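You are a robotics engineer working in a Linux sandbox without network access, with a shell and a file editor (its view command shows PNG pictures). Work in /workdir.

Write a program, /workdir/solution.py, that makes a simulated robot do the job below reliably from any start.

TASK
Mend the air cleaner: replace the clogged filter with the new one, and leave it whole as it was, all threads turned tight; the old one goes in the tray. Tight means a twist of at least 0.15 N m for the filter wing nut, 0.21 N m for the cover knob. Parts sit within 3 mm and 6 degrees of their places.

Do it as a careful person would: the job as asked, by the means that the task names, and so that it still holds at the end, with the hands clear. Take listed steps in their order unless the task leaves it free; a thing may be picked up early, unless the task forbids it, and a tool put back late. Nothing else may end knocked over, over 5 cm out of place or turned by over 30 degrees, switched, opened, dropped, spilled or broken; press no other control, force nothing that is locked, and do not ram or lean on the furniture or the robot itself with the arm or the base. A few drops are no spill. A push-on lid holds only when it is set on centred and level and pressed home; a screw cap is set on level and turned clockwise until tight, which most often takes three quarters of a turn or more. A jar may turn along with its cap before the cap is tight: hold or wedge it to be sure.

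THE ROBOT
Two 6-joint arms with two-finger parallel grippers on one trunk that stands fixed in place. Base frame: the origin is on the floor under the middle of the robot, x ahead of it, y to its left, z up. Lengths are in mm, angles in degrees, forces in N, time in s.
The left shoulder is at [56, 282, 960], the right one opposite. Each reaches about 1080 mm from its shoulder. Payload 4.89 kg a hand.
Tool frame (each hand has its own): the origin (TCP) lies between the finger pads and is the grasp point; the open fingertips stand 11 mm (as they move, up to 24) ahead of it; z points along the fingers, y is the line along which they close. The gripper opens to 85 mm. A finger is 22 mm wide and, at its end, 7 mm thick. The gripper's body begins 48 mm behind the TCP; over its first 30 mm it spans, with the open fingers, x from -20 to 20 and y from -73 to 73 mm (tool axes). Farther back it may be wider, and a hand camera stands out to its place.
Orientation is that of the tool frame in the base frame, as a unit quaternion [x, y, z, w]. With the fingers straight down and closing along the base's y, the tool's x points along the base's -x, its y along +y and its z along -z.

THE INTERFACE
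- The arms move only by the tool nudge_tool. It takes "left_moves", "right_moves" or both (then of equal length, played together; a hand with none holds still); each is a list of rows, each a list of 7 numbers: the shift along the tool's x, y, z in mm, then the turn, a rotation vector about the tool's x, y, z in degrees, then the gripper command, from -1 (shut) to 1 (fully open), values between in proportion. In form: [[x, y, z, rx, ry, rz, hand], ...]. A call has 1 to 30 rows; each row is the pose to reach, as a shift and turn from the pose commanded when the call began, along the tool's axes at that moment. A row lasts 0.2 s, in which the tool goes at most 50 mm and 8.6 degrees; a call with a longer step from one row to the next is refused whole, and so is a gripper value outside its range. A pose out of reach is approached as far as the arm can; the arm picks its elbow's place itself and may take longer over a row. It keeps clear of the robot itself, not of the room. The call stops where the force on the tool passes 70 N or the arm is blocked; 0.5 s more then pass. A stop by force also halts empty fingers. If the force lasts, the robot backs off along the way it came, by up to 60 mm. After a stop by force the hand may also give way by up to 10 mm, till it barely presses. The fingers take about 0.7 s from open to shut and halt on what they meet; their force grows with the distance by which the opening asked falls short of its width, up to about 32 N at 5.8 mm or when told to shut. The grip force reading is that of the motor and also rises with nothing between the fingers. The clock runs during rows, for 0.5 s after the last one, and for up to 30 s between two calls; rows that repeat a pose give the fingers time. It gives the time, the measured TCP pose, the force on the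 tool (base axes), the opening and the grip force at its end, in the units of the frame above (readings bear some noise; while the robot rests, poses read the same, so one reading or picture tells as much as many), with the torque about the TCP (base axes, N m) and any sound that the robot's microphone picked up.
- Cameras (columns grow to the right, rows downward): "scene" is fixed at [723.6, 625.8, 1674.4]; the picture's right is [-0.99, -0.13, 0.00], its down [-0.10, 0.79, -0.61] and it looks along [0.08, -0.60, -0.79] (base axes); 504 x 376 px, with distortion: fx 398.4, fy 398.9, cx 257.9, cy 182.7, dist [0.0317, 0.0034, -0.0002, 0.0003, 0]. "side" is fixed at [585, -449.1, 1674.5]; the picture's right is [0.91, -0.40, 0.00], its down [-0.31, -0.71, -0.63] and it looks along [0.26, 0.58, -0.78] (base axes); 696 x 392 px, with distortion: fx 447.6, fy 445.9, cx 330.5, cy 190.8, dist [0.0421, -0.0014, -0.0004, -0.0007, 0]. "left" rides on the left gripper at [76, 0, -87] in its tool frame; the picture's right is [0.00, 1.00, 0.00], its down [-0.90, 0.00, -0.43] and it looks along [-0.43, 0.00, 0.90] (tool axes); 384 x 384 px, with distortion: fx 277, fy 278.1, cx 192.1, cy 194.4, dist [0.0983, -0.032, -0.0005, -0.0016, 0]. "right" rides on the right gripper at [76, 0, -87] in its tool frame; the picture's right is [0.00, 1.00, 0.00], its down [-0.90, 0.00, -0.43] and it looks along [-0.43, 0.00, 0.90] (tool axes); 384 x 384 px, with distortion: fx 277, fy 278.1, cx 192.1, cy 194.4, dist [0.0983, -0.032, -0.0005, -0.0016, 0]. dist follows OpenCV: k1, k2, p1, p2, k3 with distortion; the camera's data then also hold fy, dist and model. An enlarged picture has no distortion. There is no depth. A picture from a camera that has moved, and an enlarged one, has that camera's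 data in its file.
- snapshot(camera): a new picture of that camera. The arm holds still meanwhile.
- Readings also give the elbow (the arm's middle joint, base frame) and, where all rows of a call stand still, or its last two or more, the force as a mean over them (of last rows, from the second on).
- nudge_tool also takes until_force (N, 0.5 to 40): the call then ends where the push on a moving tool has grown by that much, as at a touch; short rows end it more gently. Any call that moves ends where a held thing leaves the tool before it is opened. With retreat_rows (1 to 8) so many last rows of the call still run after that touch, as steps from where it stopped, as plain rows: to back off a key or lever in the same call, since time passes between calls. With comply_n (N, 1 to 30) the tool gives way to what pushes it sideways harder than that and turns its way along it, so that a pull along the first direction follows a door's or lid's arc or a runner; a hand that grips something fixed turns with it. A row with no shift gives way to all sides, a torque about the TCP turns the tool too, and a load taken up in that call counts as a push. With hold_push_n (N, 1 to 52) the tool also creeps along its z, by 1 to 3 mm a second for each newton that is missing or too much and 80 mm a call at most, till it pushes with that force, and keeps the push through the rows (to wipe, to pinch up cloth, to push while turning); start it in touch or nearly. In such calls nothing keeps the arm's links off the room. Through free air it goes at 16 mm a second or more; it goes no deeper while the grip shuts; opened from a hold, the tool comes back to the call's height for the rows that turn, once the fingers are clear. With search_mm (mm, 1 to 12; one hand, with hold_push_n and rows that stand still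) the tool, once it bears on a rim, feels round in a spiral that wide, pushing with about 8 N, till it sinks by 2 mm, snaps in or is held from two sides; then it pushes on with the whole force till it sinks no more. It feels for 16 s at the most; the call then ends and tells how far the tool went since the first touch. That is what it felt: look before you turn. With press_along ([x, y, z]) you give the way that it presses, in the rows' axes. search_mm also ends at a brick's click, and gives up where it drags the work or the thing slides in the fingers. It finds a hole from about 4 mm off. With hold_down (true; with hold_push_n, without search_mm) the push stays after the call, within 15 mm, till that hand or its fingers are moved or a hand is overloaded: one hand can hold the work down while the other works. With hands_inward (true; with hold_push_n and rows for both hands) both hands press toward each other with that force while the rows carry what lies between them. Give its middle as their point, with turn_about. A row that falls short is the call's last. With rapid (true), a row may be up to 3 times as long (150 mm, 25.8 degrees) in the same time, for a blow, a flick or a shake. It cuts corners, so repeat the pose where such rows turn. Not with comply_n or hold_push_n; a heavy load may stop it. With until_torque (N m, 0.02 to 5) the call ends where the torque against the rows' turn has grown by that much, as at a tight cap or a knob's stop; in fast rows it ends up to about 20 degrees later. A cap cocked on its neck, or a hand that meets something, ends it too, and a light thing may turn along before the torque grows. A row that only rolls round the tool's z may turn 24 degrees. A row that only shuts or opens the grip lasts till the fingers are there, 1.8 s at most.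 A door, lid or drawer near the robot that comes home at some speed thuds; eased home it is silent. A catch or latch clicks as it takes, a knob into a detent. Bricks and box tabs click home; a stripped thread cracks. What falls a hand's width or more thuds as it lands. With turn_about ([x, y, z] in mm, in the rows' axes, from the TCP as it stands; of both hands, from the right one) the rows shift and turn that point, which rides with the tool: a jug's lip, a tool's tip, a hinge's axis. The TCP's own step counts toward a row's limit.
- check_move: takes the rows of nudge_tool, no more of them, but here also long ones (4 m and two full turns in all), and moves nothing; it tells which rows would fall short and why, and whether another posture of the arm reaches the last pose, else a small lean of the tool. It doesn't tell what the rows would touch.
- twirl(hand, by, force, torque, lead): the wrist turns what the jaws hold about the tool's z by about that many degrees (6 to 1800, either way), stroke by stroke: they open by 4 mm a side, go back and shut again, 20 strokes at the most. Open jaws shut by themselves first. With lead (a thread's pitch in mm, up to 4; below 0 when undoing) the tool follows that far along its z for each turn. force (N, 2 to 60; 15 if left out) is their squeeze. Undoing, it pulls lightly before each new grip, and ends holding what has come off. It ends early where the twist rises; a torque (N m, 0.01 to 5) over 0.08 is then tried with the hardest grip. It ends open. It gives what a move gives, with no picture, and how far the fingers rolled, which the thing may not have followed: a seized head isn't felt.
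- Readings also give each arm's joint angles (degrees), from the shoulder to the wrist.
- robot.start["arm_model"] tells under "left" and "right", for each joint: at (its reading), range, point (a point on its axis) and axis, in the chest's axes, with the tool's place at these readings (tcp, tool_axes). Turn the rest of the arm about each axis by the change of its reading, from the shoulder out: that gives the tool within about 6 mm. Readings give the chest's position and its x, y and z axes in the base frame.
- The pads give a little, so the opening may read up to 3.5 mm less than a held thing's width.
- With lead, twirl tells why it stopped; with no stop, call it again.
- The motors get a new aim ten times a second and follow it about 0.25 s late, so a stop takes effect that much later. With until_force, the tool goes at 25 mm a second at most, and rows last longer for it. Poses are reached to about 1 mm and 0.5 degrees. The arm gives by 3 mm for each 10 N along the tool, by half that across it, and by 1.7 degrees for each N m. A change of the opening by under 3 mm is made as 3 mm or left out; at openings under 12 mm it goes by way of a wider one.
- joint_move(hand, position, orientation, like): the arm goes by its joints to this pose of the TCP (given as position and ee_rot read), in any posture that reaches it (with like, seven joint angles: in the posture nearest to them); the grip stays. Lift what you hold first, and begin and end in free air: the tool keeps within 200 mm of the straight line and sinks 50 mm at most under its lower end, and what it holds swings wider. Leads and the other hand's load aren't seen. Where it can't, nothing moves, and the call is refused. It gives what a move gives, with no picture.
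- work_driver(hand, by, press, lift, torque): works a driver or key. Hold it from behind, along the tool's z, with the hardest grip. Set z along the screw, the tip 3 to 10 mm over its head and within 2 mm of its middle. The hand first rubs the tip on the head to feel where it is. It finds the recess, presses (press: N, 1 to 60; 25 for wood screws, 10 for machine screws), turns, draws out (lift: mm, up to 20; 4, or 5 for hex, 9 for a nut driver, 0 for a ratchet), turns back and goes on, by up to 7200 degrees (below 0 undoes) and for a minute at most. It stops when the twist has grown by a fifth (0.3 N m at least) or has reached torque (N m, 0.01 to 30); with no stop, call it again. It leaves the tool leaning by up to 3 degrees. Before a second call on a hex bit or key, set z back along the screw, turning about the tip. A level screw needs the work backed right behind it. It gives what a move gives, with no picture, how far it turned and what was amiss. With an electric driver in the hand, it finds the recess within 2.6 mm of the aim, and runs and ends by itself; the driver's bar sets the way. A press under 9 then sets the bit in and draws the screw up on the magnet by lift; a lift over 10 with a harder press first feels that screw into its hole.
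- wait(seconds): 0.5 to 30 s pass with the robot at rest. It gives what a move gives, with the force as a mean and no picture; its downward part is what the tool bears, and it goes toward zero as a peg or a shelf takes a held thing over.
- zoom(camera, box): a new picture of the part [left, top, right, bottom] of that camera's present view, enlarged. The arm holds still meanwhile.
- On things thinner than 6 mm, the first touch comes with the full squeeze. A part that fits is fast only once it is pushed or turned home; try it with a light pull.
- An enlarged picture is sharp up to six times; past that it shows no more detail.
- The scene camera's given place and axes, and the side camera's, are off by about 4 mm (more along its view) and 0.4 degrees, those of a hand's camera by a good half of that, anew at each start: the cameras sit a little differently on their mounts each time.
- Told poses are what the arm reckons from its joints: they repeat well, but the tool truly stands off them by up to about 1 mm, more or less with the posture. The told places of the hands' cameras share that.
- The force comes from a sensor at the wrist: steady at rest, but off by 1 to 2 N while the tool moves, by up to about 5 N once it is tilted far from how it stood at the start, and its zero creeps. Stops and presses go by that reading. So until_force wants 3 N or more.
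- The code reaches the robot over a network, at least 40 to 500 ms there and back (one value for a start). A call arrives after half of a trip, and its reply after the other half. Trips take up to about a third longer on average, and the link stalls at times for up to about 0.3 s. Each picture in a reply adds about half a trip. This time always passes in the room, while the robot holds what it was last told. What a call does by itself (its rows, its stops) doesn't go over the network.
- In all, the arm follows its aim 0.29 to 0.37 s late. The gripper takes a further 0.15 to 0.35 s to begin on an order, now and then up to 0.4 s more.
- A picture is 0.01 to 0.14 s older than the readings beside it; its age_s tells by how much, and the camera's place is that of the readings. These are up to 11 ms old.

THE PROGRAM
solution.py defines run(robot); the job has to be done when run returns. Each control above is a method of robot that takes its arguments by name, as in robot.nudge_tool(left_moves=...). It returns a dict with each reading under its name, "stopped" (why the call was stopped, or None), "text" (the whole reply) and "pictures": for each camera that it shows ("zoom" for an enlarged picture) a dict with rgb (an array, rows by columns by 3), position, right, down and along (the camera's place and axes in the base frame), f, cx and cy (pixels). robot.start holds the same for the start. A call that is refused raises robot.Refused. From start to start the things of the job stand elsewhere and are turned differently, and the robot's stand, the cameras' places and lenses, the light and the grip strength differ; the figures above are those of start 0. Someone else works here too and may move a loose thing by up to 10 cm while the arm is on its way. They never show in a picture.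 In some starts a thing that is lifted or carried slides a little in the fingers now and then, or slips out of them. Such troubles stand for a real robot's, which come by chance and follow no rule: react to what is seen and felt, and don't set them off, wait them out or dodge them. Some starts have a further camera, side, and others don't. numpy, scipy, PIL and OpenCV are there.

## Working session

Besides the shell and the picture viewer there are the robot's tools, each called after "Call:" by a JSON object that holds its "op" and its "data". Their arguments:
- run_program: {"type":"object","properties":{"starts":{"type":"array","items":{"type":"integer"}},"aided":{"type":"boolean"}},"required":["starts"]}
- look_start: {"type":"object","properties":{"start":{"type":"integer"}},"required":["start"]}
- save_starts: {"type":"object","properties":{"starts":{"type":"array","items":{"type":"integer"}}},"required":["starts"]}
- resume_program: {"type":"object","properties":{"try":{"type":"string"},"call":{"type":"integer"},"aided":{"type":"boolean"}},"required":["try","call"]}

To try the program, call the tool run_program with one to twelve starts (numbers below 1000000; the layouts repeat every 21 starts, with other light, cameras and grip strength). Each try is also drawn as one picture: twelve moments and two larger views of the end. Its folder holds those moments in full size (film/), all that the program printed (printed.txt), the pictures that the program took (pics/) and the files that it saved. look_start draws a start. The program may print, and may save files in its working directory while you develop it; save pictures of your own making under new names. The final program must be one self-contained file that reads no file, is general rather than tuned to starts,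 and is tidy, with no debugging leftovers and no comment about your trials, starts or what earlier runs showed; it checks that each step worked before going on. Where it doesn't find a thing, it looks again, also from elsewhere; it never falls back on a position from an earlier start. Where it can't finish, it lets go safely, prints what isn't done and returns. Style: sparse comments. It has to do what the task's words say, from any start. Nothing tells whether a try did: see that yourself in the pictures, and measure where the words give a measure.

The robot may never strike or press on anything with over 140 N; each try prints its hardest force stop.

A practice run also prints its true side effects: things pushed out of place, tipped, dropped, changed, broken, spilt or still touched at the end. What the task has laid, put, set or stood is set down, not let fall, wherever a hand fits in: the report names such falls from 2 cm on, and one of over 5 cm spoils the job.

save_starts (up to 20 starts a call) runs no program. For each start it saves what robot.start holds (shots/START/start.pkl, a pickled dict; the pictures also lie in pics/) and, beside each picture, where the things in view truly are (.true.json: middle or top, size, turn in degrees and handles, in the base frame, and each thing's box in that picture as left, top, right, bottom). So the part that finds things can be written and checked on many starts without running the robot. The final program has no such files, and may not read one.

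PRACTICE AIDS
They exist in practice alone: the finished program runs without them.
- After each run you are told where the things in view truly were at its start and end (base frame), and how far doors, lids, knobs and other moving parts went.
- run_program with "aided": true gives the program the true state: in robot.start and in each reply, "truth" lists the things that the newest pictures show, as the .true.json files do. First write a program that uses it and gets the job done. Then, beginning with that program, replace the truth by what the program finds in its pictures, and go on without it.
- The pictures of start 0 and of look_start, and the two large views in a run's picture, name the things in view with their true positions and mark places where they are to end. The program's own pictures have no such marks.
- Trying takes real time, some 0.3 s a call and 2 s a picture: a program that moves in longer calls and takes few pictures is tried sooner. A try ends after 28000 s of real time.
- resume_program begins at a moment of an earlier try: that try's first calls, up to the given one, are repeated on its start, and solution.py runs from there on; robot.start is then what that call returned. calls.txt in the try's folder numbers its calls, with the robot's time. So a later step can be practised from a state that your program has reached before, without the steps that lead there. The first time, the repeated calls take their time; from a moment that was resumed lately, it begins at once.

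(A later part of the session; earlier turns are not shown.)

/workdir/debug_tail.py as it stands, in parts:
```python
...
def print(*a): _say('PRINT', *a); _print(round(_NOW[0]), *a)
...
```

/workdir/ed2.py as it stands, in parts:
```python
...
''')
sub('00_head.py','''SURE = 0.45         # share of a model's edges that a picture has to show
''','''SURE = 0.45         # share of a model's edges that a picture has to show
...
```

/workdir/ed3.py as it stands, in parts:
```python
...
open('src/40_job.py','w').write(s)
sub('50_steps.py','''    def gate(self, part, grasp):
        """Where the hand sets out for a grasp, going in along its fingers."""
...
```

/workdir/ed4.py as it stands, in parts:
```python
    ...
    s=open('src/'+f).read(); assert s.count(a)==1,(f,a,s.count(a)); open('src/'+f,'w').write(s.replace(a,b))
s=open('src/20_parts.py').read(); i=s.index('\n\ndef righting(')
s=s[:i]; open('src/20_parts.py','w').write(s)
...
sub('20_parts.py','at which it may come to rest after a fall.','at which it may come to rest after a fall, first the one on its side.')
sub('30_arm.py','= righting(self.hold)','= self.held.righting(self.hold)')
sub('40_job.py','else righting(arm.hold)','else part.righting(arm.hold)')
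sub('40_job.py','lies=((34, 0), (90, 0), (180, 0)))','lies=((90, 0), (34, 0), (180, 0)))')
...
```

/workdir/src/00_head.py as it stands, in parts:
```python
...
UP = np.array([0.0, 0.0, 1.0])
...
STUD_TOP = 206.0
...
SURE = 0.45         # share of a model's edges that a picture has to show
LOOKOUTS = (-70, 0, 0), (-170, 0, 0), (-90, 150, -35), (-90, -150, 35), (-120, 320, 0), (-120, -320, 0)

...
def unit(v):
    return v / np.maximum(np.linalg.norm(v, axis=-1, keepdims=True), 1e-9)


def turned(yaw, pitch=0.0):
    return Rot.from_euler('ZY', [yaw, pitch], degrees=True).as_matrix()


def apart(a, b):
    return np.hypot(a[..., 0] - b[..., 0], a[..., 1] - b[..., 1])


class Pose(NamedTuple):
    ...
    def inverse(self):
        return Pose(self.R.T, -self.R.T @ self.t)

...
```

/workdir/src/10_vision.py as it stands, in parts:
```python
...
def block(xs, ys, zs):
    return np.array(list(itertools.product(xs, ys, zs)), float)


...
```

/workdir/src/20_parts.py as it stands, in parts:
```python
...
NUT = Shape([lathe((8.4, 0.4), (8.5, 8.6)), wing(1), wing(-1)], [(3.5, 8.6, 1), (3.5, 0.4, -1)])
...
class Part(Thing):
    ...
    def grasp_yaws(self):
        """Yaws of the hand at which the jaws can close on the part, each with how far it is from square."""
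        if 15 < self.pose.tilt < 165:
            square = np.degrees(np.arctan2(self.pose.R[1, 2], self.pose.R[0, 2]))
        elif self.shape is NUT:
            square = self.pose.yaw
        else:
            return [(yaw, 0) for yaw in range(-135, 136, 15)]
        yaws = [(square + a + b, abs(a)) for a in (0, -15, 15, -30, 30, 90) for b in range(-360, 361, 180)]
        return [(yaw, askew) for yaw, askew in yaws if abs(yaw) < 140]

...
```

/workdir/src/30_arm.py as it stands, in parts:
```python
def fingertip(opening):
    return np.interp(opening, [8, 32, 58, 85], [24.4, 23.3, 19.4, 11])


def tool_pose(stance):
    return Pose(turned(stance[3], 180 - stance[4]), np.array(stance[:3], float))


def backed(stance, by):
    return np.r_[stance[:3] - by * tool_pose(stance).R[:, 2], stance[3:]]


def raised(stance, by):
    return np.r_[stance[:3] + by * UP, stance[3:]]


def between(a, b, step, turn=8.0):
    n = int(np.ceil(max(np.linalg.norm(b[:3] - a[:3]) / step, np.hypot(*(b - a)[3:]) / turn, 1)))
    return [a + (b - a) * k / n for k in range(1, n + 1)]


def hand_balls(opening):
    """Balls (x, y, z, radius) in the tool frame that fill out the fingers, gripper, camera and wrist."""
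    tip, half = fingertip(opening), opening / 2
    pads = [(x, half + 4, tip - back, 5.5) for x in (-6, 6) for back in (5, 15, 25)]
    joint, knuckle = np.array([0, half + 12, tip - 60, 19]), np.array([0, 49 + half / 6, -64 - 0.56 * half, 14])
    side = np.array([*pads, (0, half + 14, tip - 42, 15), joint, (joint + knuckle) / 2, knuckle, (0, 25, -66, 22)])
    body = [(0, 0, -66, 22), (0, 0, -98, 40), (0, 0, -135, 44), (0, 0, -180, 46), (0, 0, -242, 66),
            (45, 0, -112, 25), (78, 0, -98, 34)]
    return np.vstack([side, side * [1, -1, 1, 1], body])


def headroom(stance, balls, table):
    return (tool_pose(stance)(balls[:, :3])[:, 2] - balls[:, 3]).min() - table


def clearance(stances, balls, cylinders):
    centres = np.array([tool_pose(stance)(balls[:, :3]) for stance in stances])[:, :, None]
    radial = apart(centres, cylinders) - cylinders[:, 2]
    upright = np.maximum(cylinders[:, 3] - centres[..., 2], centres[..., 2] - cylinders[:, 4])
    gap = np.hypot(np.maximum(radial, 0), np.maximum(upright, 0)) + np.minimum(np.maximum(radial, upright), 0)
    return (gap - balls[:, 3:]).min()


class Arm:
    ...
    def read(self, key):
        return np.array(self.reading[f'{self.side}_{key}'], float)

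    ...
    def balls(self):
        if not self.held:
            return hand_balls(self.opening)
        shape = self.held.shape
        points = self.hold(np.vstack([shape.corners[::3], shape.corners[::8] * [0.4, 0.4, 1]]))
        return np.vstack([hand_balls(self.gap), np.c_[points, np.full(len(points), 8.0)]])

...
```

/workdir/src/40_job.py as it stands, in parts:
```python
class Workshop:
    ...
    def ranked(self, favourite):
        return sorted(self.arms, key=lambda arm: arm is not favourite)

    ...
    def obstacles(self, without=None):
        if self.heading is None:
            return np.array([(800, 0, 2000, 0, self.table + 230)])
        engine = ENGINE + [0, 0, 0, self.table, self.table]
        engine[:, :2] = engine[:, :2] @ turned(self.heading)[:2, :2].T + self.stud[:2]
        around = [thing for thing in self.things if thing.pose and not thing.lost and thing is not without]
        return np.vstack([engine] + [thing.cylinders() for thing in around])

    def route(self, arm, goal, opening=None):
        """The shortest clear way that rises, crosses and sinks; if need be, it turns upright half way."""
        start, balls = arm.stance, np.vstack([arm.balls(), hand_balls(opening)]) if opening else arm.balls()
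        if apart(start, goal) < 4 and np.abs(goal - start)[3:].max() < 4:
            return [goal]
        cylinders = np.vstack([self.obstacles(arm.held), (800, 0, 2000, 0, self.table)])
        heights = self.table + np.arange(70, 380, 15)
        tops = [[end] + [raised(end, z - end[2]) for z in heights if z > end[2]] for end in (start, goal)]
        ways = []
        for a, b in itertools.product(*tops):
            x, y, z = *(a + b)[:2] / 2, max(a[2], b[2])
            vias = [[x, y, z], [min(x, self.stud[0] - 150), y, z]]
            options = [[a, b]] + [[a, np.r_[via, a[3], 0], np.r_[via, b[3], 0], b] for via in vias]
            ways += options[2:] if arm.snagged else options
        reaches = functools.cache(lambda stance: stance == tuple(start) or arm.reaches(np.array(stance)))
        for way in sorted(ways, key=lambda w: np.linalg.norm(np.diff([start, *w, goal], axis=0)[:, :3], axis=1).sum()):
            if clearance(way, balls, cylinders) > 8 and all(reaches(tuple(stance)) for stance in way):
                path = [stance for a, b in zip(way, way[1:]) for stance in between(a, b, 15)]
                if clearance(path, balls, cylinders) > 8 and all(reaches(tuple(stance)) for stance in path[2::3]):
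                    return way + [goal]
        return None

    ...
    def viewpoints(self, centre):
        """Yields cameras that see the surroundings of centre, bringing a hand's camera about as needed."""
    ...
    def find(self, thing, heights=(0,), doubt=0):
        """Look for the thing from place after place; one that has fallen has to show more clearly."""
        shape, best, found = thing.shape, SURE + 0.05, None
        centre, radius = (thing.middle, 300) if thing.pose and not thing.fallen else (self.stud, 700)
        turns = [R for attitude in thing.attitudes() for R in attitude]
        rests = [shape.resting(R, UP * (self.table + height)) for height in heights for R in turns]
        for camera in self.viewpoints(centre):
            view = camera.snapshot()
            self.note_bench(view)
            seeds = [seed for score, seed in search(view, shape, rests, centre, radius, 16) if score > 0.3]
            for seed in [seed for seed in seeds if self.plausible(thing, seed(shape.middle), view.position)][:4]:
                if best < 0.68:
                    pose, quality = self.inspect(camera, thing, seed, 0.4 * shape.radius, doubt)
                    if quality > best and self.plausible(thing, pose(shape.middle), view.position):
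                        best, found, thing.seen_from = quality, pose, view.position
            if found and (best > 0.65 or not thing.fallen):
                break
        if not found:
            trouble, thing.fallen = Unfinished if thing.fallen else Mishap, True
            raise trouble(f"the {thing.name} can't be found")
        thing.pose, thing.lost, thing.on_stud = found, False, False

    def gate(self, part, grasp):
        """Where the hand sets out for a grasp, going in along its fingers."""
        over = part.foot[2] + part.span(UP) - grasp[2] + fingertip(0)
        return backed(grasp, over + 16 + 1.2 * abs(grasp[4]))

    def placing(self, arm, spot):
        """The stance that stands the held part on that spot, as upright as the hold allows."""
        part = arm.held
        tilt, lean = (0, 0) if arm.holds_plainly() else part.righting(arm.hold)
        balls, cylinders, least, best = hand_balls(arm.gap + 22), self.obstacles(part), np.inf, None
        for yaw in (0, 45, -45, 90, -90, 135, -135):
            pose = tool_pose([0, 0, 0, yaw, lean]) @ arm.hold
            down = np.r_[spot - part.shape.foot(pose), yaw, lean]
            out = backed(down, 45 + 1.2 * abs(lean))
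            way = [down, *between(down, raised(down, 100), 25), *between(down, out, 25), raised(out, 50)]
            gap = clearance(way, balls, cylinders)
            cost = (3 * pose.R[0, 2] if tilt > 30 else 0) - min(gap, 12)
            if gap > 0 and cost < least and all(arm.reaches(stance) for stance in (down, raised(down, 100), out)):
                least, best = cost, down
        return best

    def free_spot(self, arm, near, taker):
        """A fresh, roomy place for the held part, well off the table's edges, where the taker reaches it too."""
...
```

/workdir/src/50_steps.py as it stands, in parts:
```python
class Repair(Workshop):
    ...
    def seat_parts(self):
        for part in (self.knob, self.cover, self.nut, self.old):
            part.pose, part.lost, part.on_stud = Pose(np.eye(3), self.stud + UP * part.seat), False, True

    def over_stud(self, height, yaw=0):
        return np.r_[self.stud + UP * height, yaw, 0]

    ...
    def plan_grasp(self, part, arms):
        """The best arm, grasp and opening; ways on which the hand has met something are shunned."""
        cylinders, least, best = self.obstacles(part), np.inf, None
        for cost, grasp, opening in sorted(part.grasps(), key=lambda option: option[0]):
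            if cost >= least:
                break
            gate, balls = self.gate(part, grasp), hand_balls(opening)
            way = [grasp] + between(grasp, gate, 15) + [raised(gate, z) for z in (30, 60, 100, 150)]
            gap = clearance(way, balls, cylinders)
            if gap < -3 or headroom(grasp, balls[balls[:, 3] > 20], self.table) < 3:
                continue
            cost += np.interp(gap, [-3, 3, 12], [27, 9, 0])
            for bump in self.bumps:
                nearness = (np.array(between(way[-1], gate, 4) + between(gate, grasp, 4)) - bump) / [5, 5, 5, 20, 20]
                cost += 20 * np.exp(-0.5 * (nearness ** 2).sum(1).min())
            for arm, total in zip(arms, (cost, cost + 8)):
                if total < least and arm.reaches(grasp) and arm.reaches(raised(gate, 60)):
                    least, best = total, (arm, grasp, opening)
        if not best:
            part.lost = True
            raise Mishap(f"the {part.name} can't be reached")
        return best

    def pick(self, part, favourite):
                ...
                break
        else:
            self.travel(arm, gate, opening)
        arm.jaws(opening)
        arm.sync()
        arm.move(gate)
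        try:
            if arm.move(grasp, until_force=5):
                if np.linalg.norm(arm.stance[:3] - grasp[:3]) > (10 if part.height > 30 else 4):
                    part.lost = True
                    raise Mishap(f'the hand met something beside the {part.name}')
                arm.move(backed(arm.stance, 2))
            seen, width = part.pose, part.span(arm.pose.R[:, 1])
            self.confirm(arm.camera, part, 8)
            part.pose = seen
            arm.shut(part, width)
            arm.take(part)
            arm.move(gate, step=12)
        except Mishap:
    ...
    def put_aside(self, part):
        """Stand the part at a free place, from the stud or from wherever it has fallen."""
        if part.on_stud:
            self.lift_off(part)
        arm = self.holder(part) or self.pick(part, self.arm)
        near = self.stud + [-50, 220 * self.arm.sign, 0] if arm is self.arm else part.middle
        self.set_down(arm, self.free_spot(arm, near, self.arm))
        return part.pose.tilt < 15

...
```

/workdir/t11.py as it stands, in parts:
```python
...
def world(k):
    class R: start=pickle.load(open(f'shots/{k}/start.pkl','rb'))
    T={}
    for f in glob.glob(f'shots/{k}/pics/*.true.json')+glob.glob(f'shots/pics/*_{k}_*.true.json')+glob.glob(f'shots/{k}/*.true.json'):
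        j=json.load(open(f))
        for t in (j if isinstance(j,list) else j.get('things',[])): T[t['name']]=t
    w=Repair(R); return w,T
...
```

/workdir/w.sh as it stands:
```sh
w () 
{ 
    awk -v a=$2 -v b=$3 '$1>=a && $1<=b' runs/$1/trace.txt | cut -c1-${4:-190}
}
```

```bash
cd /workdir && . w.sh; w 030_start201 610 900 200 | grep "PLAN\|stopped\|inspect" | awk '!/PLAN/ || ++n%2==0' | cut -c1-185 | head -32
```

```text
 622.9   inspect#50 left wing nut [848.6 290.3 750.4] yaw 115 tilt 0 moved [ 0.6 -0.4  0. ] q 0.75 true [848.0, 290.0, 749.0] yaw 115.0 tilt 0
 639.9   inspect#51 left wing nut [849.  290.4 750.4] yaw 115 tilt 0 moved [ 0.4  0.1 -0. ] q 0.79 true [848.0, 290.0, 749.0] yaw 115.0 tilt 0
 639.9   PLAN wing nut tilt 0 left [846.4 295.8 769.6 115.4 -30. ] 26
 647.1     play l 2 [846.4 295.8 769.6 115.4 -30. ] at [841.7 305.3 789.3] 116 w 26.2 Fz -0.1 Mz -0.03 [-1.4  0.3] {'until_force': 5} stopped in row 2 (left hand): the force on the tool
 651.1   inspect#53 left wing nut [849.2 290.2 750.4] yaw 115 tilt 0 moved [-1.4 -0.2  0. ] q 0.81 true [848.0, 290.0, 749.0] yaw 115.0 tilt 0
 670.9   inspect#54 left wing nut [849.5 290.4 750.4] yaw 115 tilt 0 moved [0.3 0.2 0. ] q 0.82 true [848.0, 290.0, 749.0] yaw 115.0 tilt 0
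 670.9   PLAN wing nut tilt 0 left [847.5 292.8 769.3 -50.   15. ] 26
 677.8     play l 2 [847.5 292.8 769.3 -50.   15. ] at [843.8 296.7 786.3] -50 w 26.2 Fz -1.9 Mz -0.01 [-0.3  0.7] {'until_force': 5} stopped in row 2 (left hand): the force on the tool
 681.6   inspect#56 left wing nut [849.5 290.4 750.4] yaw 115 tilt 0 moved [-0.4  0.5  0. ] q 0.84 true [848.0, 290.0, 749.0] yaw 115.0 tilt 0
 704.8   inspect#57 left wing nut [849.  290.4 750.4] yaw 115 tilt 0 moved [-0.5 -0.1  0. ] q 0.79 true [848.0, 290.0, 749.0] yaw 115.0 tilt 0
 704.8   PLAN wing nut tilt 0 left [847.6 298.7 768.  100.  -45. ] 26
 713.1     play l 3 [847.6 298.7 768.  100.  -45. ] at [843.5 318.  787.7] 100 w 26.2 Fz -1.2 Mz -0.01 [-0.4  2.2] {'until_force': 5} stopped in row 3 (left hand): the force on the tool
 717.3   inspect#59 left wing nut [849.2 290.4 750.4] yaw 115 tilt 0 moved [-0.   0.2  0. ] q 0.8 true [848.0, 290.0, 749.0] yaw 115.0 tilt 0
 744.3   inspect#60 left wing nut [849.6 289.2 750.4] yaw 115 tilt 0 moved [ 0.4 -1.2  0. ] q 0.65 true [848.0, 290.0, 749.0] yaw 115.0 tilt 0
 744.3   PLAN wing nut tilt 0 left [848.  297.6 768.  -79.6  45. ] 26
 752.0     play l 3 [848.  297.6 768.  -79.6  45. ] at [844.3 317.3 788.3] -80 w 26.2 Fz -1.8 Mz 0.05 [-0.6  1.9] {'until_force': 5} stopped in row 3 (left hand): the force on the tool 
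 756.2   inspect#62 left wing nut [ 969.8 -129.1  749.7] yaw 160 tilt 95 moved [-3.7  4.5  0.7] q 0.36 true [848.0, 290.0, 749.0] yaw 115.0 tilt 0
 756.2   inspect#63 left wing nut [ 979.8 -287.2  750.8] yaw -113 tilt 82 moved [-1.2 19.7 -0.3] q 0.12 true [848.0, 290.0, 749.0] yaw 115.0 tilt 0
 756.2   inspect#64 left wing nut [683.8   6.9 749.8] yaw 164 tilt 90 moved [-4.2  2.9 -0. ] q 0.26 true [848.0, 290.0, 749.0] yaw 115.0 tilt 0
 756.2   inspect#65 left wing nut [878.5  -7.8 749.8] yaw -171 tilt 90 moved [ 2.1 -3.1 -0. ] q 0.35 true [848.0, 290.0, 749.0] yaw 115.0 tilt 0
 756.2   inspect#67 scene wing nut [728.7 360.6 751.7] yaw -1 tilt 88 moved [ 3.3 -5.7  1.5] q 0.16 true [848.0, 290.0, 749.0] yaw 115.0 tilt 0
 756.2   inspect#68 scene wing nut [791.9 400.7 749.7] yaw 7 tilt 96 moved [-2.   0.1  0.9] q 0.22 true [848.0, 290.0, 749.0] yaw 115.0 tilt 0
 756.2   inspect#69 scene wing nut [800.6 582.8 752.5] yaw -100 tilt 127 moved [  2.2 -11.5   8.4] q 0.31 true [848.0, 290.0, 749.0] yaw 115.0 tilt 0
 756.2   inspect#70 scene wing nut [855.9 195.1 750.4] yaw -42 tilt 85 moved [ 6.7 14.  -0.2] q 0.23 true [848.0, 290.0, 749.0] yaw 115.0 tilt 0
 756.2   inspect#72 side wing nut [ 853.1 -220.1  748.4] yaw 99 tilt 118 moved [-0.8  8.   3. ] q 0.17 true [848.0, 290.0, 749.0] yaw 115.0 tilt 0
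 756.2   inspect#73 side wing nut [900.3 -73.3 749. ] yaw -61 tilt 126 moved [4.8 2.9 4.8] q 0.18 true [848.0, 290.0, 749.0] yaw 115.0 tilt 0
 756.2   inspect#74 side wing nut [ 819.1 -338.3  749.5] yaw -96 tilt 129 moved [-1.   3.   2.3] q 0.19 true [848.0, 290.0, 749.0] yaw 115.0 tilt 0
 756.2   inspect#75 side wing nut [ 639.3 -294.5  750.9] yaw 180 tilt 82 moved [-0.7  4.5 -0.2] q 0.12 true [848.0, 290.0, 749.0] yaw 115.0 tilt 0
 806.1   inspect#77 left wing nut [849.3 289.7 750.4] yaw 115 tilt 0 moved [0.4 0.  0. ] q 0.76 true [848.0, 290.0, 749.0] yaw 115.0 tilt 0
 829.0   inspect#78 left wing nut [849.1 290.1 750.4] yaw 115 tilt 0 moved [-0.2  0.5  0. ] q 0.78 true [848.0, 290.0, 749.0] yaw 115.0 tilt 0
 829.0   PLAN wing nut tilt 0 left [844.8 299.6 764.8 114.6 -60. ] 26
 838.5     play l 3 [844.8 299.6 764.8 114.6 -60. ] at [840.5 308.1 770.5] 115 w 26.2 Fz -3.2 Mz 0.07 [-2.6  0.8] {'until_force': 5} stopped in row 3 (left hand): the force on the tool 
```

```bash
cd /workdir && . w.sh; w 030_start2 610 910 200 | grep "PLAN\|stopped\|inspect\|PRINT\|set_down\|snap" | awk '!/inspect/ || $0 !~ /q 0\.[0-3]/' | cut -c1-185 | head -48
```

```text
 615.3 PRINT Trying again: the wing nut slipped out of the fingers.
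 622.2   snap#52 right
 622.2   inspect#53 right wing nut [ 843.1 -337.   749.7] yaw 24 tilt 0 moved [ 1.1 -0.4  0. ] q 0.69 true [842.0, -336.0, 749.0] yaw -156.0 tilt 0
 622.2   PLAN wing nut tilt 0 right [ 843.1 -337.   766.6    9.4    0. ] 50
 645.2   inspect#54 right wing nut [ 842.5 -335.9  749.7] yaw 24 tilt 0 moved [-0.7  1.1  0. ] q 0.68 true [842.0, -336.0, 749.0] yaw -156.0 tilt 0
 645.2   PLAN wing nut tilt 0 right [ 842.5 -335.9  766.6    9.1    0. ] 50
 649.9     play r 1 [ 842.5 -335.9  766.6    9.1    0. ] at [ 842.9 -335.7  770.1] 9 w 50.4 Fz 1.4 Mz 0.01 [ 0.9 -0.3] {'until_force': 5} stopped in row 1 (right hand): the force on the
 650.9   inspect#55 right wing nut [ 842.7 -335.9  749.7] yaw 24 tilt 0 moved [0.2 0.  0. ] q 0.7 true [842.0, -336.0, 749.0] yaw -156.0 tilt 0
 660.9 PRINT Trying again: the wing nut slipped out of the fingers.
 668.4   snap#56 right
 668.4   inspect#57 right wing nut [ 855.2 -360.3  749.7] yaw 167 tilt 0 moved [1.5 0.4 0. ] q 0.74 true [854.0, -361.0, 749.0] yaw 166.0 tilt 0
 668.4   PLAN wing nut tilt 0 right [ 855.2 -360.3  766.6  -13.     0. ] 31
 687.0   inspect#58 right wing nut [ 855.  -361.1  749.7] yaw 167 tilt 0 moved [-0.2 -0.7  0. ] q 0.75 true [854.0, -361.0, 749.0] yaw 166.0 tilt 0
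 687.0   PLAN wing nut tilt 0 right [ 855.  -361.   766.6  -13.5    0. ] 31
 692.4     play r 1 [ 855.  -361.   766.6  -13.5    0. ] at [ 855.1 -360.9  788.9] -13 w 31.3 Fz 2.1 Mz 0.0 [0.8 0.1] {'until_force': 5} stopped in row 1 (right hand): the force on the 
 693.4 PRINT Trying again: the hand met something beside the wing nut.
 695.5   snap#59 right
 695.5   inspect#60 right wing nut [ 854.8 -360.6  749.7] yaw 166 tilt 0 moved [ 0.5 -0.3  0. ] q 0.76 true [854.0, -361.0, 749.0] yaw 166.0 tilt 0
 695.5   PLAN wing nut tilt 0 right [ 851.8 -359.9  768.6  -13.6   15. ] 31
 715.5   inspect#61 right wing nut [ 855.2 -360.5  749.7] yaw 166 tilt 0 moved [0.4 0.1 0. ] q 0.74 true [854.0, -361.0, 749.0] yaw 166.0 tilt 0
 715.5   PLAN wing nut tilt 0 right [ 852.2 -359.7  768.6  -13.5   15. ] 31
 721.3     play r 2 [ 852.2 -359.7  768.6  -13.5   15. ] at [ 847.  -358.1  789. ] -14 w 31.3 Fz 0.3 Mz -0.08 [0.6 1.6] {'until_force': 5} stopped in row 2 (right hand): the force on th
 722.8 PRINT Trying again: the hand met something beside the wing nut.
 724.9   snap#62 right
 724.9   inspect#64 right wing nut [ 855.2 -360.5  749.7] yaw 167 tilt 0 moved [0.5 0.2 0. ] q 0.74 true [854.0, -361.0, 749.0] yaw 166.0 tilt 0
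 724.9   PLAN wing nut tilt 0 right [ 849.9 -357.6  768.9  -28.5   30. ] 50
 744.7   inspect#65 right wing nut [ 855.3 -360.6  749.7] yaw 167 tilt 0 moved [ 0.2 -0.1  0. ] q 0.42 true [854.0, -361.0, 749.0] yaw 166.0 tilt 0
 744.7   PLAN wing nut tilt 0 right [ 850.  -357.8  768.9  -28.1   30. ] 50
 750.5     play r 2 [ 850.  -357.8  768.9  -28.1   30. ] at [ 845.  -354.7  779.9] -28 w 50.4 Fz -1.3 Mz -0.11 [-0.1  1.6] {'until_force': 5} stopped in row 2 (right hand): the force on
 752.3 PRINT Trying again: the hand met something beside the wing nut.
 754.5   snap#66 right
 754.5   snap#68 scene
 754.5   snap#72 side
 791.6   snap#77 right
 806.9   snap#79 right
 833.1   snap#84 left
 857.0   snap#87 right
 881.0   snap#91 left
 906.8   snap#96 right
 906.8 PRINT Stopped: the wing nut can't be found. Not done: fit the wing nut, fit the cover, fit the knob, check the tray once more.
```

```bash
cd /workdir && . w.sh; w 030_start11 140 160 150 | head -14
```

```text
 140.0     play l 1 [821.1  49.7 967.2 135.    0. ] at [820.6  50.8 965. ] 135 w 52.4 Fz 0.7 Mz 0.0 [ 0.  -0.4]  
 143.5     play l 13 [ 821.1   49.7  964.2 -135.     0. ] at [821.9  48.4 966.3] -135 w 52.4 Fz 0.3 Mz 0.01 [ 0.1 -0.6]  
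 144.5     play l 1 [ 821.1   49.7  964.2 -135.     0. ] at [821.2  49.7 964.4] -135 w 52.4 Fz 0.8 Mz 0.02 [-0.3 -0.1]  
 146.1     play l 1 [ 821.1   49.7  964.2 -135.     0. ] at [820.7  50.5 964.4] -135 w 31.6 Fz 1.5 Mz 0.02 [-2.9  1.6]  
 149.6     play l 13 [821.1  49.7 965.  135.    0. ] at [820.7  50.4 965.3] 135 w 31.6 Fz 0.4 Mz 0.01 [0.4 2.1]  
 150.8     play l 2 [821.1  49.7 968.  135.    0. ] at [820.5  50.3 968.4] 135 w 31.6 Fz 0.1 Mz 0.01 [ 0.5 -0.5]  
 152.4     play l 1 [821.1  49.7 988.2 135.    0. ] at [820.7  50.2 988.3] 135 w 31.6 Fz -0.1 Mz -0.01 [ 0.6 -0.3] {'until_force': 15} 
 152.4 > free_spot left [771.1 269.7 739. ] left
 152.4 > set_down left [770. 270. 739.]
 154.9 PRINT Trying again: the knob slipped out of the fingers.
 154.9 > relocate knob
 156.3     play l 1 [795.3 159.3 988.2 135.    0.1] at [795.4 159.5 988.1] 135 w 14.0 Fz 0.4 Mz 0.01 [0. 0.]  
 157.7     play l 3 [ 795.4  159.2 1028.2  135.     0.1] at [ 795.4  159.2 1028. ] 135 w 14.0 Fz -0.2 Mz -0.01 [0.6 0.2]  
 159.5     play l 1 [ 795.4  159.2 1028.2  135.     0.1] at [ 795.4  159.2 1028. ] 135 w 70.4 Fz -0.2 Mz -0.01 [0.8 0. ]  
```

```bash
cd /workdir && cat > ed5.py <<'EOF'
def sub(f,a,b):
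    s=open('src/'+f).read(); assert s.count(a)==1,(f,a,s.count(a)); open('src/'+f,'w').write(s.replace(a,b))
# closing sweep, wariness after bumps
sub('50_steps.py','''        cylinders, least, best = self.obstacles(part), np.inf, None
        for cost, grasp, opening in sorted(''','''        cylinders, least, best = self.obstacles(part), np.inf, None
        wary = 3 * sum(apart(bump, part.middle) < 60 for bump in self.bumps)
        for cost, grasp, opening in sorted(''')
sub('50_steps.py','''            gap = clearance(way, balls, cylinders)
            if gap < -3 or headroom(grasp, balls[balls[:, 3] > 20], self.table) < 3:
                continue
            cost += np.interp(gap, [-3, 3, 12], [27, 9, 0])
''','''            closing = np.vstack([pad_balls(width) for width in np.arange(opening, part.width - 6, -10)])
            gap = min(clearance(way, balls, cylinders), clearance([grasp], closing, cylinders) + 2)
            if gap < -3 or headroom(grasp, balls[balls[:, 3] > 20], self.table) < 3:
                continue
            cost += np.interp(gap - min(wary, 9), [-12, -3, 3, 12], [80, 27, 9, 0])
''')
sub('30_arm.py','''def hand_balls(opening):''','''def pad_balls(opening):
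    centres = block((-6, 6), (-opening / 2 - 4, opening / 2 + 4), fingertip(opening) - np.array([5, 15, 25]))
    return np.c_[centres, np.full(len(centres), 5.5)]


def hand_balls(opening):''')
sub('30_arm.py','''    pads = [(x, half + 4, tip - back, 5.5) for x in (-6, 6) for back in (5, 15, 25)]
''','')
sub('30_arm.py','np.array([*pads, (0, half + 14','np.array([(0, half + 14')
sub('30_arm.py','np.vstack([side, side * [1, -1, 1, 1], body])','np.vstack([pad_balls(opening), side, side * [1, -1, 1, 1], body])')
sub('50_steps.py','''> (10 if part.height > 30 else 4):
                    part.lost = True
''','''> (10 if part.height > 30 else 4):
''')
sub('20_parts.py','''        yaws = [(square + a + b, abs(a)) for a in (0, -15, 15, -30, 30, 90) for b in range(-360, 361, 180)]
''','''        offsets = (0, -15, 15, -30, 30, 90) + ((-70, 70) if self.shape is NUT else ())
        yaws = [(square + a + b, abs(a)) for a in offsets for b in range(-360, 361, 180)]
''')
# lookouts round the last known place
sub('40_job.py','''        for camera in self.viewpoints(centre):''','''        for camera in self.viewpoints(thing.middle if thing.pose else centre):''')
sub('00_head.py','LOOKOUTS = (-70, 0, 0), (-170, 0, 0), ','LOOKOUTS = (-70, 0, 0), (30, 0, 0), (-170, 0, 0), ')
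# lower carrying
sub('40_job.py','''            options = [[a, b]] + [[a, np.r_[via, a[3], 0], np.r_[via, b[3], 0], b] for via in vias]
            ways += options[2:] if arm.snagged else options
''','''            high, low = (a, b) if a[2] > b[2] else (b, a)
            brink = np.r_[high[:2] + 60 * unit((low - high)[:2]), high[2:]]
            options = [[a, b], [a, brink, b]] + [[a, np.r_[via, a[3], 0], np.r_[via, b[3], 0], b] for via in vias]
            ways += options[3:] if arm.snagged else options
''')
# a place for each part
sub('50_steps.py','''        near = self.stud + [-50, 220 * self.arm.sign, 0] if arm is self.arm else part.middle
''','''        dx, dy = {self.knob: (-70, 220), self.nut: (-110, 110)}.get(part, (-20, 320))
        near = self.stud + [dx, dy * arm.sign, 0] if arm is self.arm else part.middle
''')
EOF
python3 ed5.py && ./build.sh dev && awk 'length>120' src/*.py; cat > t23.py <<'EOF'
src=open('t11.py').read().split("if __name__")[0]; exec(src)
def setup(k):
    w,T=world(k); c=T['cover knob']
    w.stud=np.array([*c['centre'][:2],740.]); w.heading=0; w.seat_parts()
    w.new.pose=Pose(np.eye(3),np.array([*T['new filter']['centre'][:2],740.])); w.new.lost=False
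    w.tray.pose=Pose(turned(T['scrap pan']['yaw']),np.array([*T['scrap pan']['top'][:2],740.])); w.tray.lost=False
    w.arm=arm=min(w.arms,key=lambda arm: apart(arm.home,w.stud))
    w.bench_seen=(w.cells[...,0]>620)&(w.cells[...,0]<1000)&(np.abs(w.cells[...,1]-w.stud[1])<480)
    return w,arm
if __name__=='__main__':
  for k in (0,2,3,11,12):
    w,arm=setup(k)
    for p,yaw in ((w.knob,135),(w.cover,0),(w.nut,90)):
        arm.stance=w.over_stud(STUD_TOP+18+p.grip,yaw); p.pose=Pose(turned(yaw),w.stud+UP*(STUD_TOP+18))
        arm.held,arm.hold,arm.gap=p,tool_pose(arm.stance).inverse()@p.pose,p.width
        dx, dy = {w.knob: (-70, 220), w.nut: (-110, 110)}.get(p, (-20, 320))
        spot=w.free_spot(arm,w.stud+[dx,dy*arm.sign,0],arm); d=w.placing(arm,spot); t=time.time()
        way=w.route(arm,raised(d,22))
        print(k,p.name,(spot-w.stud)[:2],round(time.time()-t,1),'s',*[(s-np.r_[w.stud,0,0]).round().astype(int)[:4] for s in way])
        p.pose=Pose(np.eye(3),spot); arm.held=None
  w,arm=setup(12); w.old.lost=w.knob.lost=w.cover.lost=True; w.new.pose=Pose(np.eye(3),w.stud+UP*118)
  w.nut.pose=Pose(turned(115),w.stud+[28,90,0])
  for n in range(4):
    t=time.time(); a,g,o=w.plan_grasp(w.nut,w.ranked(arm)); print(g,o,round(clearance([g]+between(g,w.gate(w.nut,g),5),hand_balls(o),w.obstacles(w.nut)),1),round(time.time()-t,1)); w.bumps.append(backed(g,20))
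  w,arm=setup(2); w.old.lost=w.knob.lost=w.cover.lost=True; w.new.pose=Pose(np.eye(3),w.stud+UP*118)
  w.nut.pose=Pose(turned(24),np.array([842.,-336,740]))
  a,g,o=w.plan_grasp(w.nut,w.ranked(arm)); print(g,o,round(clearance([g]+between(g,w.gate(w.nut,g),5),hand_balls(o),w.obstacles(w.nut)),1))
EOF
python3 t23.py
```

```text
1311 solution.py
0 knob [-70. 220.] 0.1 s [  0   0 249 135] [-18  57 249 135] [-70 220  47   0] [-70 220  47   0]
0 cover [-20. 320.] 0.1 s [  0   0 294   0] [ -4  60 294   0] [-20 320  92   0] [-20 320  92   0]
0 wing nut [-120.  120.] 0.1 s [  0   0 250  90] [-42  42 250  90] [-120  120   48    0] [-120  120   48    0]
2 knob [-120. -270.] 0.1 s [  0   0 249 135] [-24 -55 249 135] [-120 -270   47    0] [-120 -270   47    0]
2 cover [ -20. -320.] 0.1 s [  0   0 294   0] [ -4 -60 294   0] [ -20 -320   92    0] [ -20 -320   92    0]
2 wing nut [-120.  120.] 0.1 s [  0   0 250  90] [-42  42 250  90] [-120  120   48    0] [-120  120   48    0]
3 knob [-70. 220.] 0.1 s [  0   0 249 135] [-18  57 249 135] [-70 220  47   0] [-70 220  47   0]
3 cover [-20. 320.] 0.1 s [  0   0 294   0] [ -4  60 294   0] [-20 320  92   0] [-20 320  92   0]
3 wing nut [-120.  120.] 0.1 s [  0   0 250  90] [-42  42 250  90] [-120  120   48    0] [-120  120   48    0]
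11 knob [-70. 220.] 0.1 s [  0   0 249 135] [-18  57 249 135] [-70 220  47   0] [-70 220  47   0]
11 cover [-20. 320.] 0.1 s [  0   0 294   0] [ -4  60 294   0] [-20 320  92   0] [-20 320  92   0]
11 wing nut [-120.  120.] 0.1 s [  0   0 250  90] [-42  42 250  90] [-120  120   48    0] [-120  120   48    0]
12 knob [-70. 220.] 0.1 s [  0   0 249 135] [-18  57 249 135] [-70 220  47   0] [-70 220  47   0]
12 cover [-20. 320.] 0.1 s [  0   0 294   0] [ -4  60 294   0] [-20 320  92   0] [-20 320  92   0]
12 wing nut [-120.  120.] 0.1 s [  0   0 250  90] [-42  42 250  90] [-120  120   48    0] [-120  120   48    0]
[845.5 295.4 768.7 115.  -30. ] 26.0 -1.4 0.3
[846.  292.4 768.4 -50.   15. ] 25.96360169505624 0.2 0.3
[846.5 298.3 767.1 -80.   45. ] 25.963601695056354 0.2 0.5
[840.6 289.3 766.1   5.   45. ] 57.00799613450212 7.1 0.5
[ 842.  -336.   764.8  -66.     0. ] 52.000000000000114 -0.3
```

```bash
cd /workdir; ls; cat build.sh; wc -l src/*.py; cat src/00_head.py src/30_arm.py
```

```text
base.py
boxes.txt
build.sh
cal.pkl
cal1.py
cal2.py
collect15.py
debug_tail.py
dev.py
ed1.py
ed2.py
ed3.py
ed4.py
ed5.py
eng.py
final_v1.py
lg.py
lk.py
mont.py
o1.txt
o11.txt
o16.txt
o17.txt
o2.txt
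o3.txt
pics
runs
shots
solution.py
src
src_before_AF
src_v1
start0
t1.py
t10.py
t11.py
t12.py
t13.py
t14.py
t15.py
t16.py
t17.py
t18.py
t19.py
t2.py
t20.py
t21.py
t22.py
t23.py
t3.py
t4.py
t5.py
t6.py
t7.py
t8.py
t9.py
t_motion.py
v
w.sh
x_drop.py
x_lie.py
x_probe.py
#!/bin/bash
cd /workdir; cat src/*.py > solution.py
[ "$1" = final ] || cat debug_tail.py $2 >> solution.py
python3 -c "import ast;ast.parse(open('solution.py').read());exec(open('solution.py').read())" && wc -l solution.py
   68 src/00_head.py
  257 src/10_vision.py
  124 src/20_parts.py
  208 src/30_arm.py
  200 src/40_job.py
  397 src/50_steps.py
 1254 total
"""Replace an air cleaner's filter: undo knob, cover and wing nut, swap the filter, build it up again.

Parts are found by fitting edge models to the pictures. Heights in the models count from the table top.
A stance of a hand is [x, y, z, yaw, lean]; a positive lean tips the fingers away from the camera's side.
"""
import functools
import itertools
from typing import NamedTuple

import cv2
import numpy as np
from scipy.spatial import ConvexHull
from scipy.spatial.transform import Rotation as Rot

UP = np.array([0.0, 0.0, 1.0])
PAD = 80            # border round the edge maps, px
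BENCH = 740.0       # first guess of the table's height, until it has been felt
STUD_TOP = 206.0
BITE = 12.0         # how far the fingertips pass the place where they grip
SKIM = 2.0          # how near they come to what a part rests on
TIGHT = 0.45        # N m
SURE = 0.45         # share of a model's edges that a picture has to show
LOOKOUTS = (-70, 0, 0), (30, 0, 0), (-170, 0, 0), (-90, 150, -35), (-90, -150, 35), (-120, 320, 0), (-120, -320, 0)


class Mishap(Exception):
    """A step went wrong in a way that another look and another try may mend."""


class Unfinished(Exception):
    """The job can't be finished."""


def unit(v):
    return v / np.maximum(np.linalg.norm(v, axis=-1, keepdims=True), 1e-9)


def turned(yaw, pitch=0.0):
    return Rot.from_euler('ZY', [yaw, pitch], degrees=True).as_matrix()


def apart(a, b):
    return np.hypot(a[..., 0] - b[..., 0], a[..., 1] - b[..., 1])


class Pose(NamedTuple):
    R: np.ndarray
    t: np.ndarray

    def __call__(self, points):
        return points @ self.R.T + self.t

    def __matmul__(self, other):
        return Pose(self.R @ other.R, self(other.t))

    def inverse(self):
        return Pose(self.R.T, -self.R.T @ self.t)

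    def shifted(self, by):
        return Pose(self.R, self.t + by)

    @property
    def yaw(self):
        return np.degrees(np.arctan2(-self.R[0, 1], self.R[1, 1]))

    @property
    def tilt(self):
        return np.degrees(np.arccos(np.clip(self.R[2, 2], -1, 1)))


def fingertip(opening):
    return np.interp(opening, [8, 32, 58, 85], [24.4, 23.3, 19.4, 11])


def tool_pose(stance):
    return Pose(turned(stance[3], 180 - stance[4]), np.array(stance[:3], float))


def backed(stance, by):
    return np.r_[stance[:3] - by * tool_pose(stance).R[:, 2], stance[3:]]


def raised(stance, by):
    return np.r_[stance[:3] + by * UP, stance[3:]]


def between(a, b, step, turn=8.0):
    n = int(np.ceil(max(np.linalg.norm(b[:3] - a[:3]) / step, np.hypot(*(b - a)[3:]) / turn, 1)))
    return [a + (b - a) * k / n for k in range(1, n + 1)]


def pad_balls(opening):
    centres = block((-6, 6), (-opening / 2 - 4, opening / 2 + 4), fingertip(opening) - np.array([5, 15, 25]))
    return np.c_[centres, np.full(len(centres), 5.5)]


def hand_balls(opening):
    """Balls (x, y, z, radius) in the tool frame that fill out the fingers, gripper, camera and wrist."""
    tip, half = fingertip(opening), opening / 2
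    joint, knuckle = np.array([0, half + 12, tip - 60, 19]), np.array([0, 49 + half / 6, -64 - 0.56 * half, 14])
    side = np.array([(0, half + 14, tip - 42, 15), joint, (joint + knuckle) / 2, knuckle, (0, 25, -66, 22)])
    body = [(0, 0, -66, 22), (0, 0, -98, 40), (0, 0, -135, 44), (0, 0, -180, 46), (0, 0, -242, 66),
            (45, 0, -112, 25), (78, 0, -98, 34)]
    return np.vstack([pad_balls(opening), side, side * [1, -1, 1, 1], body])


def headroom(stance, balls, table):
    return (tool_pose(stance)(balls[:, :3])[:, 2] - balls[:, 3]).min() - table


def clearance(stances, balls, cylinders):
    centres = np.array([tool_pose(stance)(balls[:, :3]) for stance in stances])[:, :, None]
    radial = apart(centres, cylinders) - cylinders[:, 2]
    upright = np.maximum(cylinders[:, 3] - centres[..., 2], centres[..., 2] - cylinders[:, 4])
    gap = np.hypot(np.maximum(radial, 0), np.maximum(upright, 0)) + np.minimum(np.maximum(radial, upright), 0)
    return (gap - balls[:, 3:]).min()


class Arm:
    def __init__(self, robot, side):
        start = robot.start
        self.robot, self.side, self.reading = robot, side, start
        self.model = {key: np.array(value, float) for key, value in start['arm_model'][side].items()}
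        self.chest = Pose(np.array(start['chest axes']).T, np.array(start['chest position']))
        self.sign = np.sign(self.model['point'][0, 1])
        self.home = np.array([450, 420 * self.sign, 1150, 0, 0])
        self.camera = Camera(robot, side, self)
        self.opening, self.snagged = 85.0, False
        self.held, self.hold, self.gap = None, None, None
        self.sync()

    def read(self, key):
        return np.array(self.reading[f'{self.side}_{key}'], float)

    @property
    def pose(self):
        return Pose(Rot.from_quat(self.read('ee_rot')).as_matrix(), self.read('position'))

    def sync(self):
        """Count further moves from where the tool is, not from where it was sent."""
        self.aim = R, t = self.pose
        self.stance = np.r_[t, self.aim.yaw, np.degrees(np.arctan2(-R[2, 0], -R[2, 2]))]

    def play(self, stances, **options):
        hand = float(self.opening / 42.5 - 1)
        skew = Rot.from_matrix(self.aim.R.T @ tool_pose(self.stance).R).as_rotvec(degrees=True)
        n = int(np.ceil((np.linalg.norm(skew) - 0.55) / 8))
        rows, turn = [[0, 0, 0, *(skew * (k + 1) / n).tolist(), hand] for k in range(n)], np.zeros(3)
        for stance in stances:
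            R, t = self.aim.inverse() @ tool_pose(stance)
            short = Rot.from_matrix(R).as_rotvec(degrees=True)
            turn = min(short, short - 360 * unit(short) * np.any(turn), key=lambda way: np.linalg.norm(way - turn))
            rows.append([*t.tolist(), *turn.tolist(), hand])
        self.reading = self.robot.nudge_tool(**{f'{self.side}_moves': rows}, **options)
        self.stance, self.aim = stances[-1], tool_pose(stances[-1])
        stopped = bool(self.reading['stopped']) or np.linalg.norm(self.aim.t - self.pose.t) > 8
        if stopped:
            self.sync()
        if self.held:
            self.held.pose = self.pose @ self.hold
            if self.read('gripper_width') < self.gap - 7:
                part, self.held = self.held, None
                part.lost = part.fallen = True
                raise Mishap(f'the {part.name} slipped out of the fingers')
        return stopped

    def move(self, goal, step=40.0, **options):
        """Go straight to a stance; tells whether the move was cut short."""
        goal = np.array(goal, float)
        unturned = np.r_[goal[:3], self.stance[3], goal[4]]
        if np.abs(unturned - self.stance).max() < 5 and abs(goal[3] - self.stance[3]) > 8 and goal[4] == 0:
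            stances = [unturned] + between(unturned, goal, step, 23.0)
        else:
            stances = between(self.stance, goal, step)
        return any(self.play(stances[i:i + 27], **options) for i in range(0, len(stances), 27))

    def settle(self, goal):
        self.sync()
        self.move(goal)
        for _ in range(3):
            error = goal[:3] - self.pose.t
            if np.abs(error).max() > 0.4:
                self.move(self.stance + np.r_[0.6 * error, 0, 0])
        self.stance, self.aim = goal, tool_pose(goal)

    def jaws(self, opening):
        if opening != self.opening:
            self.opening = opening
            self.play([self.stance])

    def shut(self, part, width):
        opening = self.opening
        self.jaws(0)
        self.gap = self.read('gripper_width')
        if not min(width, part.width) - 6 < self.gap < width + 4:
            part.lost = True
            self.jaws(opening)
            raise Mishap(f"the jaws didn't close on the {part.name}")

    def take(self, part):
        """Count the part between the shut jaws as held; they centre it along their line."""
        hold = self.pose.inverse() @ part.pose
        self.held, self.hold = part, hold.shifted([0, -hold(part.shape.middle)[1], 0])
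        part.on_stud = False

    def holds_plainly(self):
        tilt, lean = self.held.righting(self.hold)
        return tilt == 0 and abs(lean) < 4

    def release(self, opening):
        self.held = None
        self.jaws(opening)

    def balls(self):
        if not self.held:
            return hand_balls(self.opening)
        shape = self.held.shape
        points = self.hold(np.vstack([shape.corners[::3], shape.corners[::8] * [0.4, 0.4, 1]]))
        return np.vstack([hand_balls(self.gap), np.c_[points, np.full(len(points), 8.0)]])

    def screens(self):
        """Face planes of the fingers, which hide things from the hand's camera."""
        half = self.read('gripper_width') / 2
        tip = fingertip(2 * half)
        finger = np.vstack([block((-12, 12), (half - 0.3, half + 9), (tip + 1, tip - 38)),
                            block((-16, 16), (half + 1, half + 36), (tip - 45, tip - 70))])
        return [faces(self.pose(finger * [1, side, 1])) for side in (1, -1)]

    def reaches(self, stance):
        model, goal = self.model, self.chest.inverse() @ tool_pose(stance)
        margin = np.array([5, 5, 0, 14, 5, 5, 5])
        angles = model['at']
        for _ in range(14):
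            link, columns = Pose(np.eye(3), np.zeros(3)), []
            turns = Rot.from_rotvec(model['axis'] * (angles - model['at'])[:, None], degrees=True).as_matrix()
            for turn, point, axis in zip(turns, model['point'], model['axis']):
                columns.append((link(point), link.R @ axis))
                link = link @ Pose(turn, point - turn @ point)
            tool = link @ Pose(model['tool_axes'].T, model['tcp'])
            error = np.r_[goal.t - tool.t, 200 * Rot.from_matrix(goal.R @ tool.R.T).as_rotvec()]
            if np.linalg.norm(error) < 1:
                return True
            points, axes = np.array(columns).transpose(1, 0, 2)
            J = np.c_[np.cross(axes, tool.t - points), 200 * axes]
            change = np.degrees(np.linalg.solve(J @ J.T + 30 * np.eye(7), J @ error))
            angles = angles + change * min(1, 40 / np.abs(change).max())
            angles = np.clip(angles, model['range'][:, 0] + margin, model['range'][:, 1] - margin)
        return False


class Camera:
    def __init__(self, robot, name, arm=None):
        self.robot, self.name, self.arm = robot, name, arm
        self.lens, self.latest = np.zeros(7), None
        self.first = first = robot.start['pictures'][name]
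        self.mount = Pose(np.array([first[k] for k in ('right', 'down', 'along')]).T, np.array(first['position']))
        if arm:
            self.mount = arm.pose.inverse() @ self.mount

    def view(self, picture, subject=None):
        screens = self.arm.screens() if self.arm else []
        if self.arm and self.arm.held not in (None, subject):
            screens.append(faces(self.arm.held.pose(self.arm.held.shape.corners)))
        self.latest = View(picture, self.lens, screens)
        return self.latest

    def snapshot(self):
        return self.view(self.robot.snapshot(camera=self.name)['pictures'][self.name])

    def zoom(self, point, radius, subject=None):
        R, t = self.arm.pose @ self.mount if self.arm else self.mount
        whole = View(dict(self.first, position=t, right=R[:, 0], down=R[:, 1], along=R[:, 2]), self.lens)
        half = np.clip(1.15 * radius * whole.scale(point), whole.size.min() / 12, whole.size.min() / 2)
        u, v = np.clip(whole.project(point), half, whole.size - half)
        reply = self.robot.zoom(camera=self.name, box=[int(u - half), int(v - half), int(u + half), int(v + half)])
        return self.view(reply['pictures']['zoom'], subject)
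```

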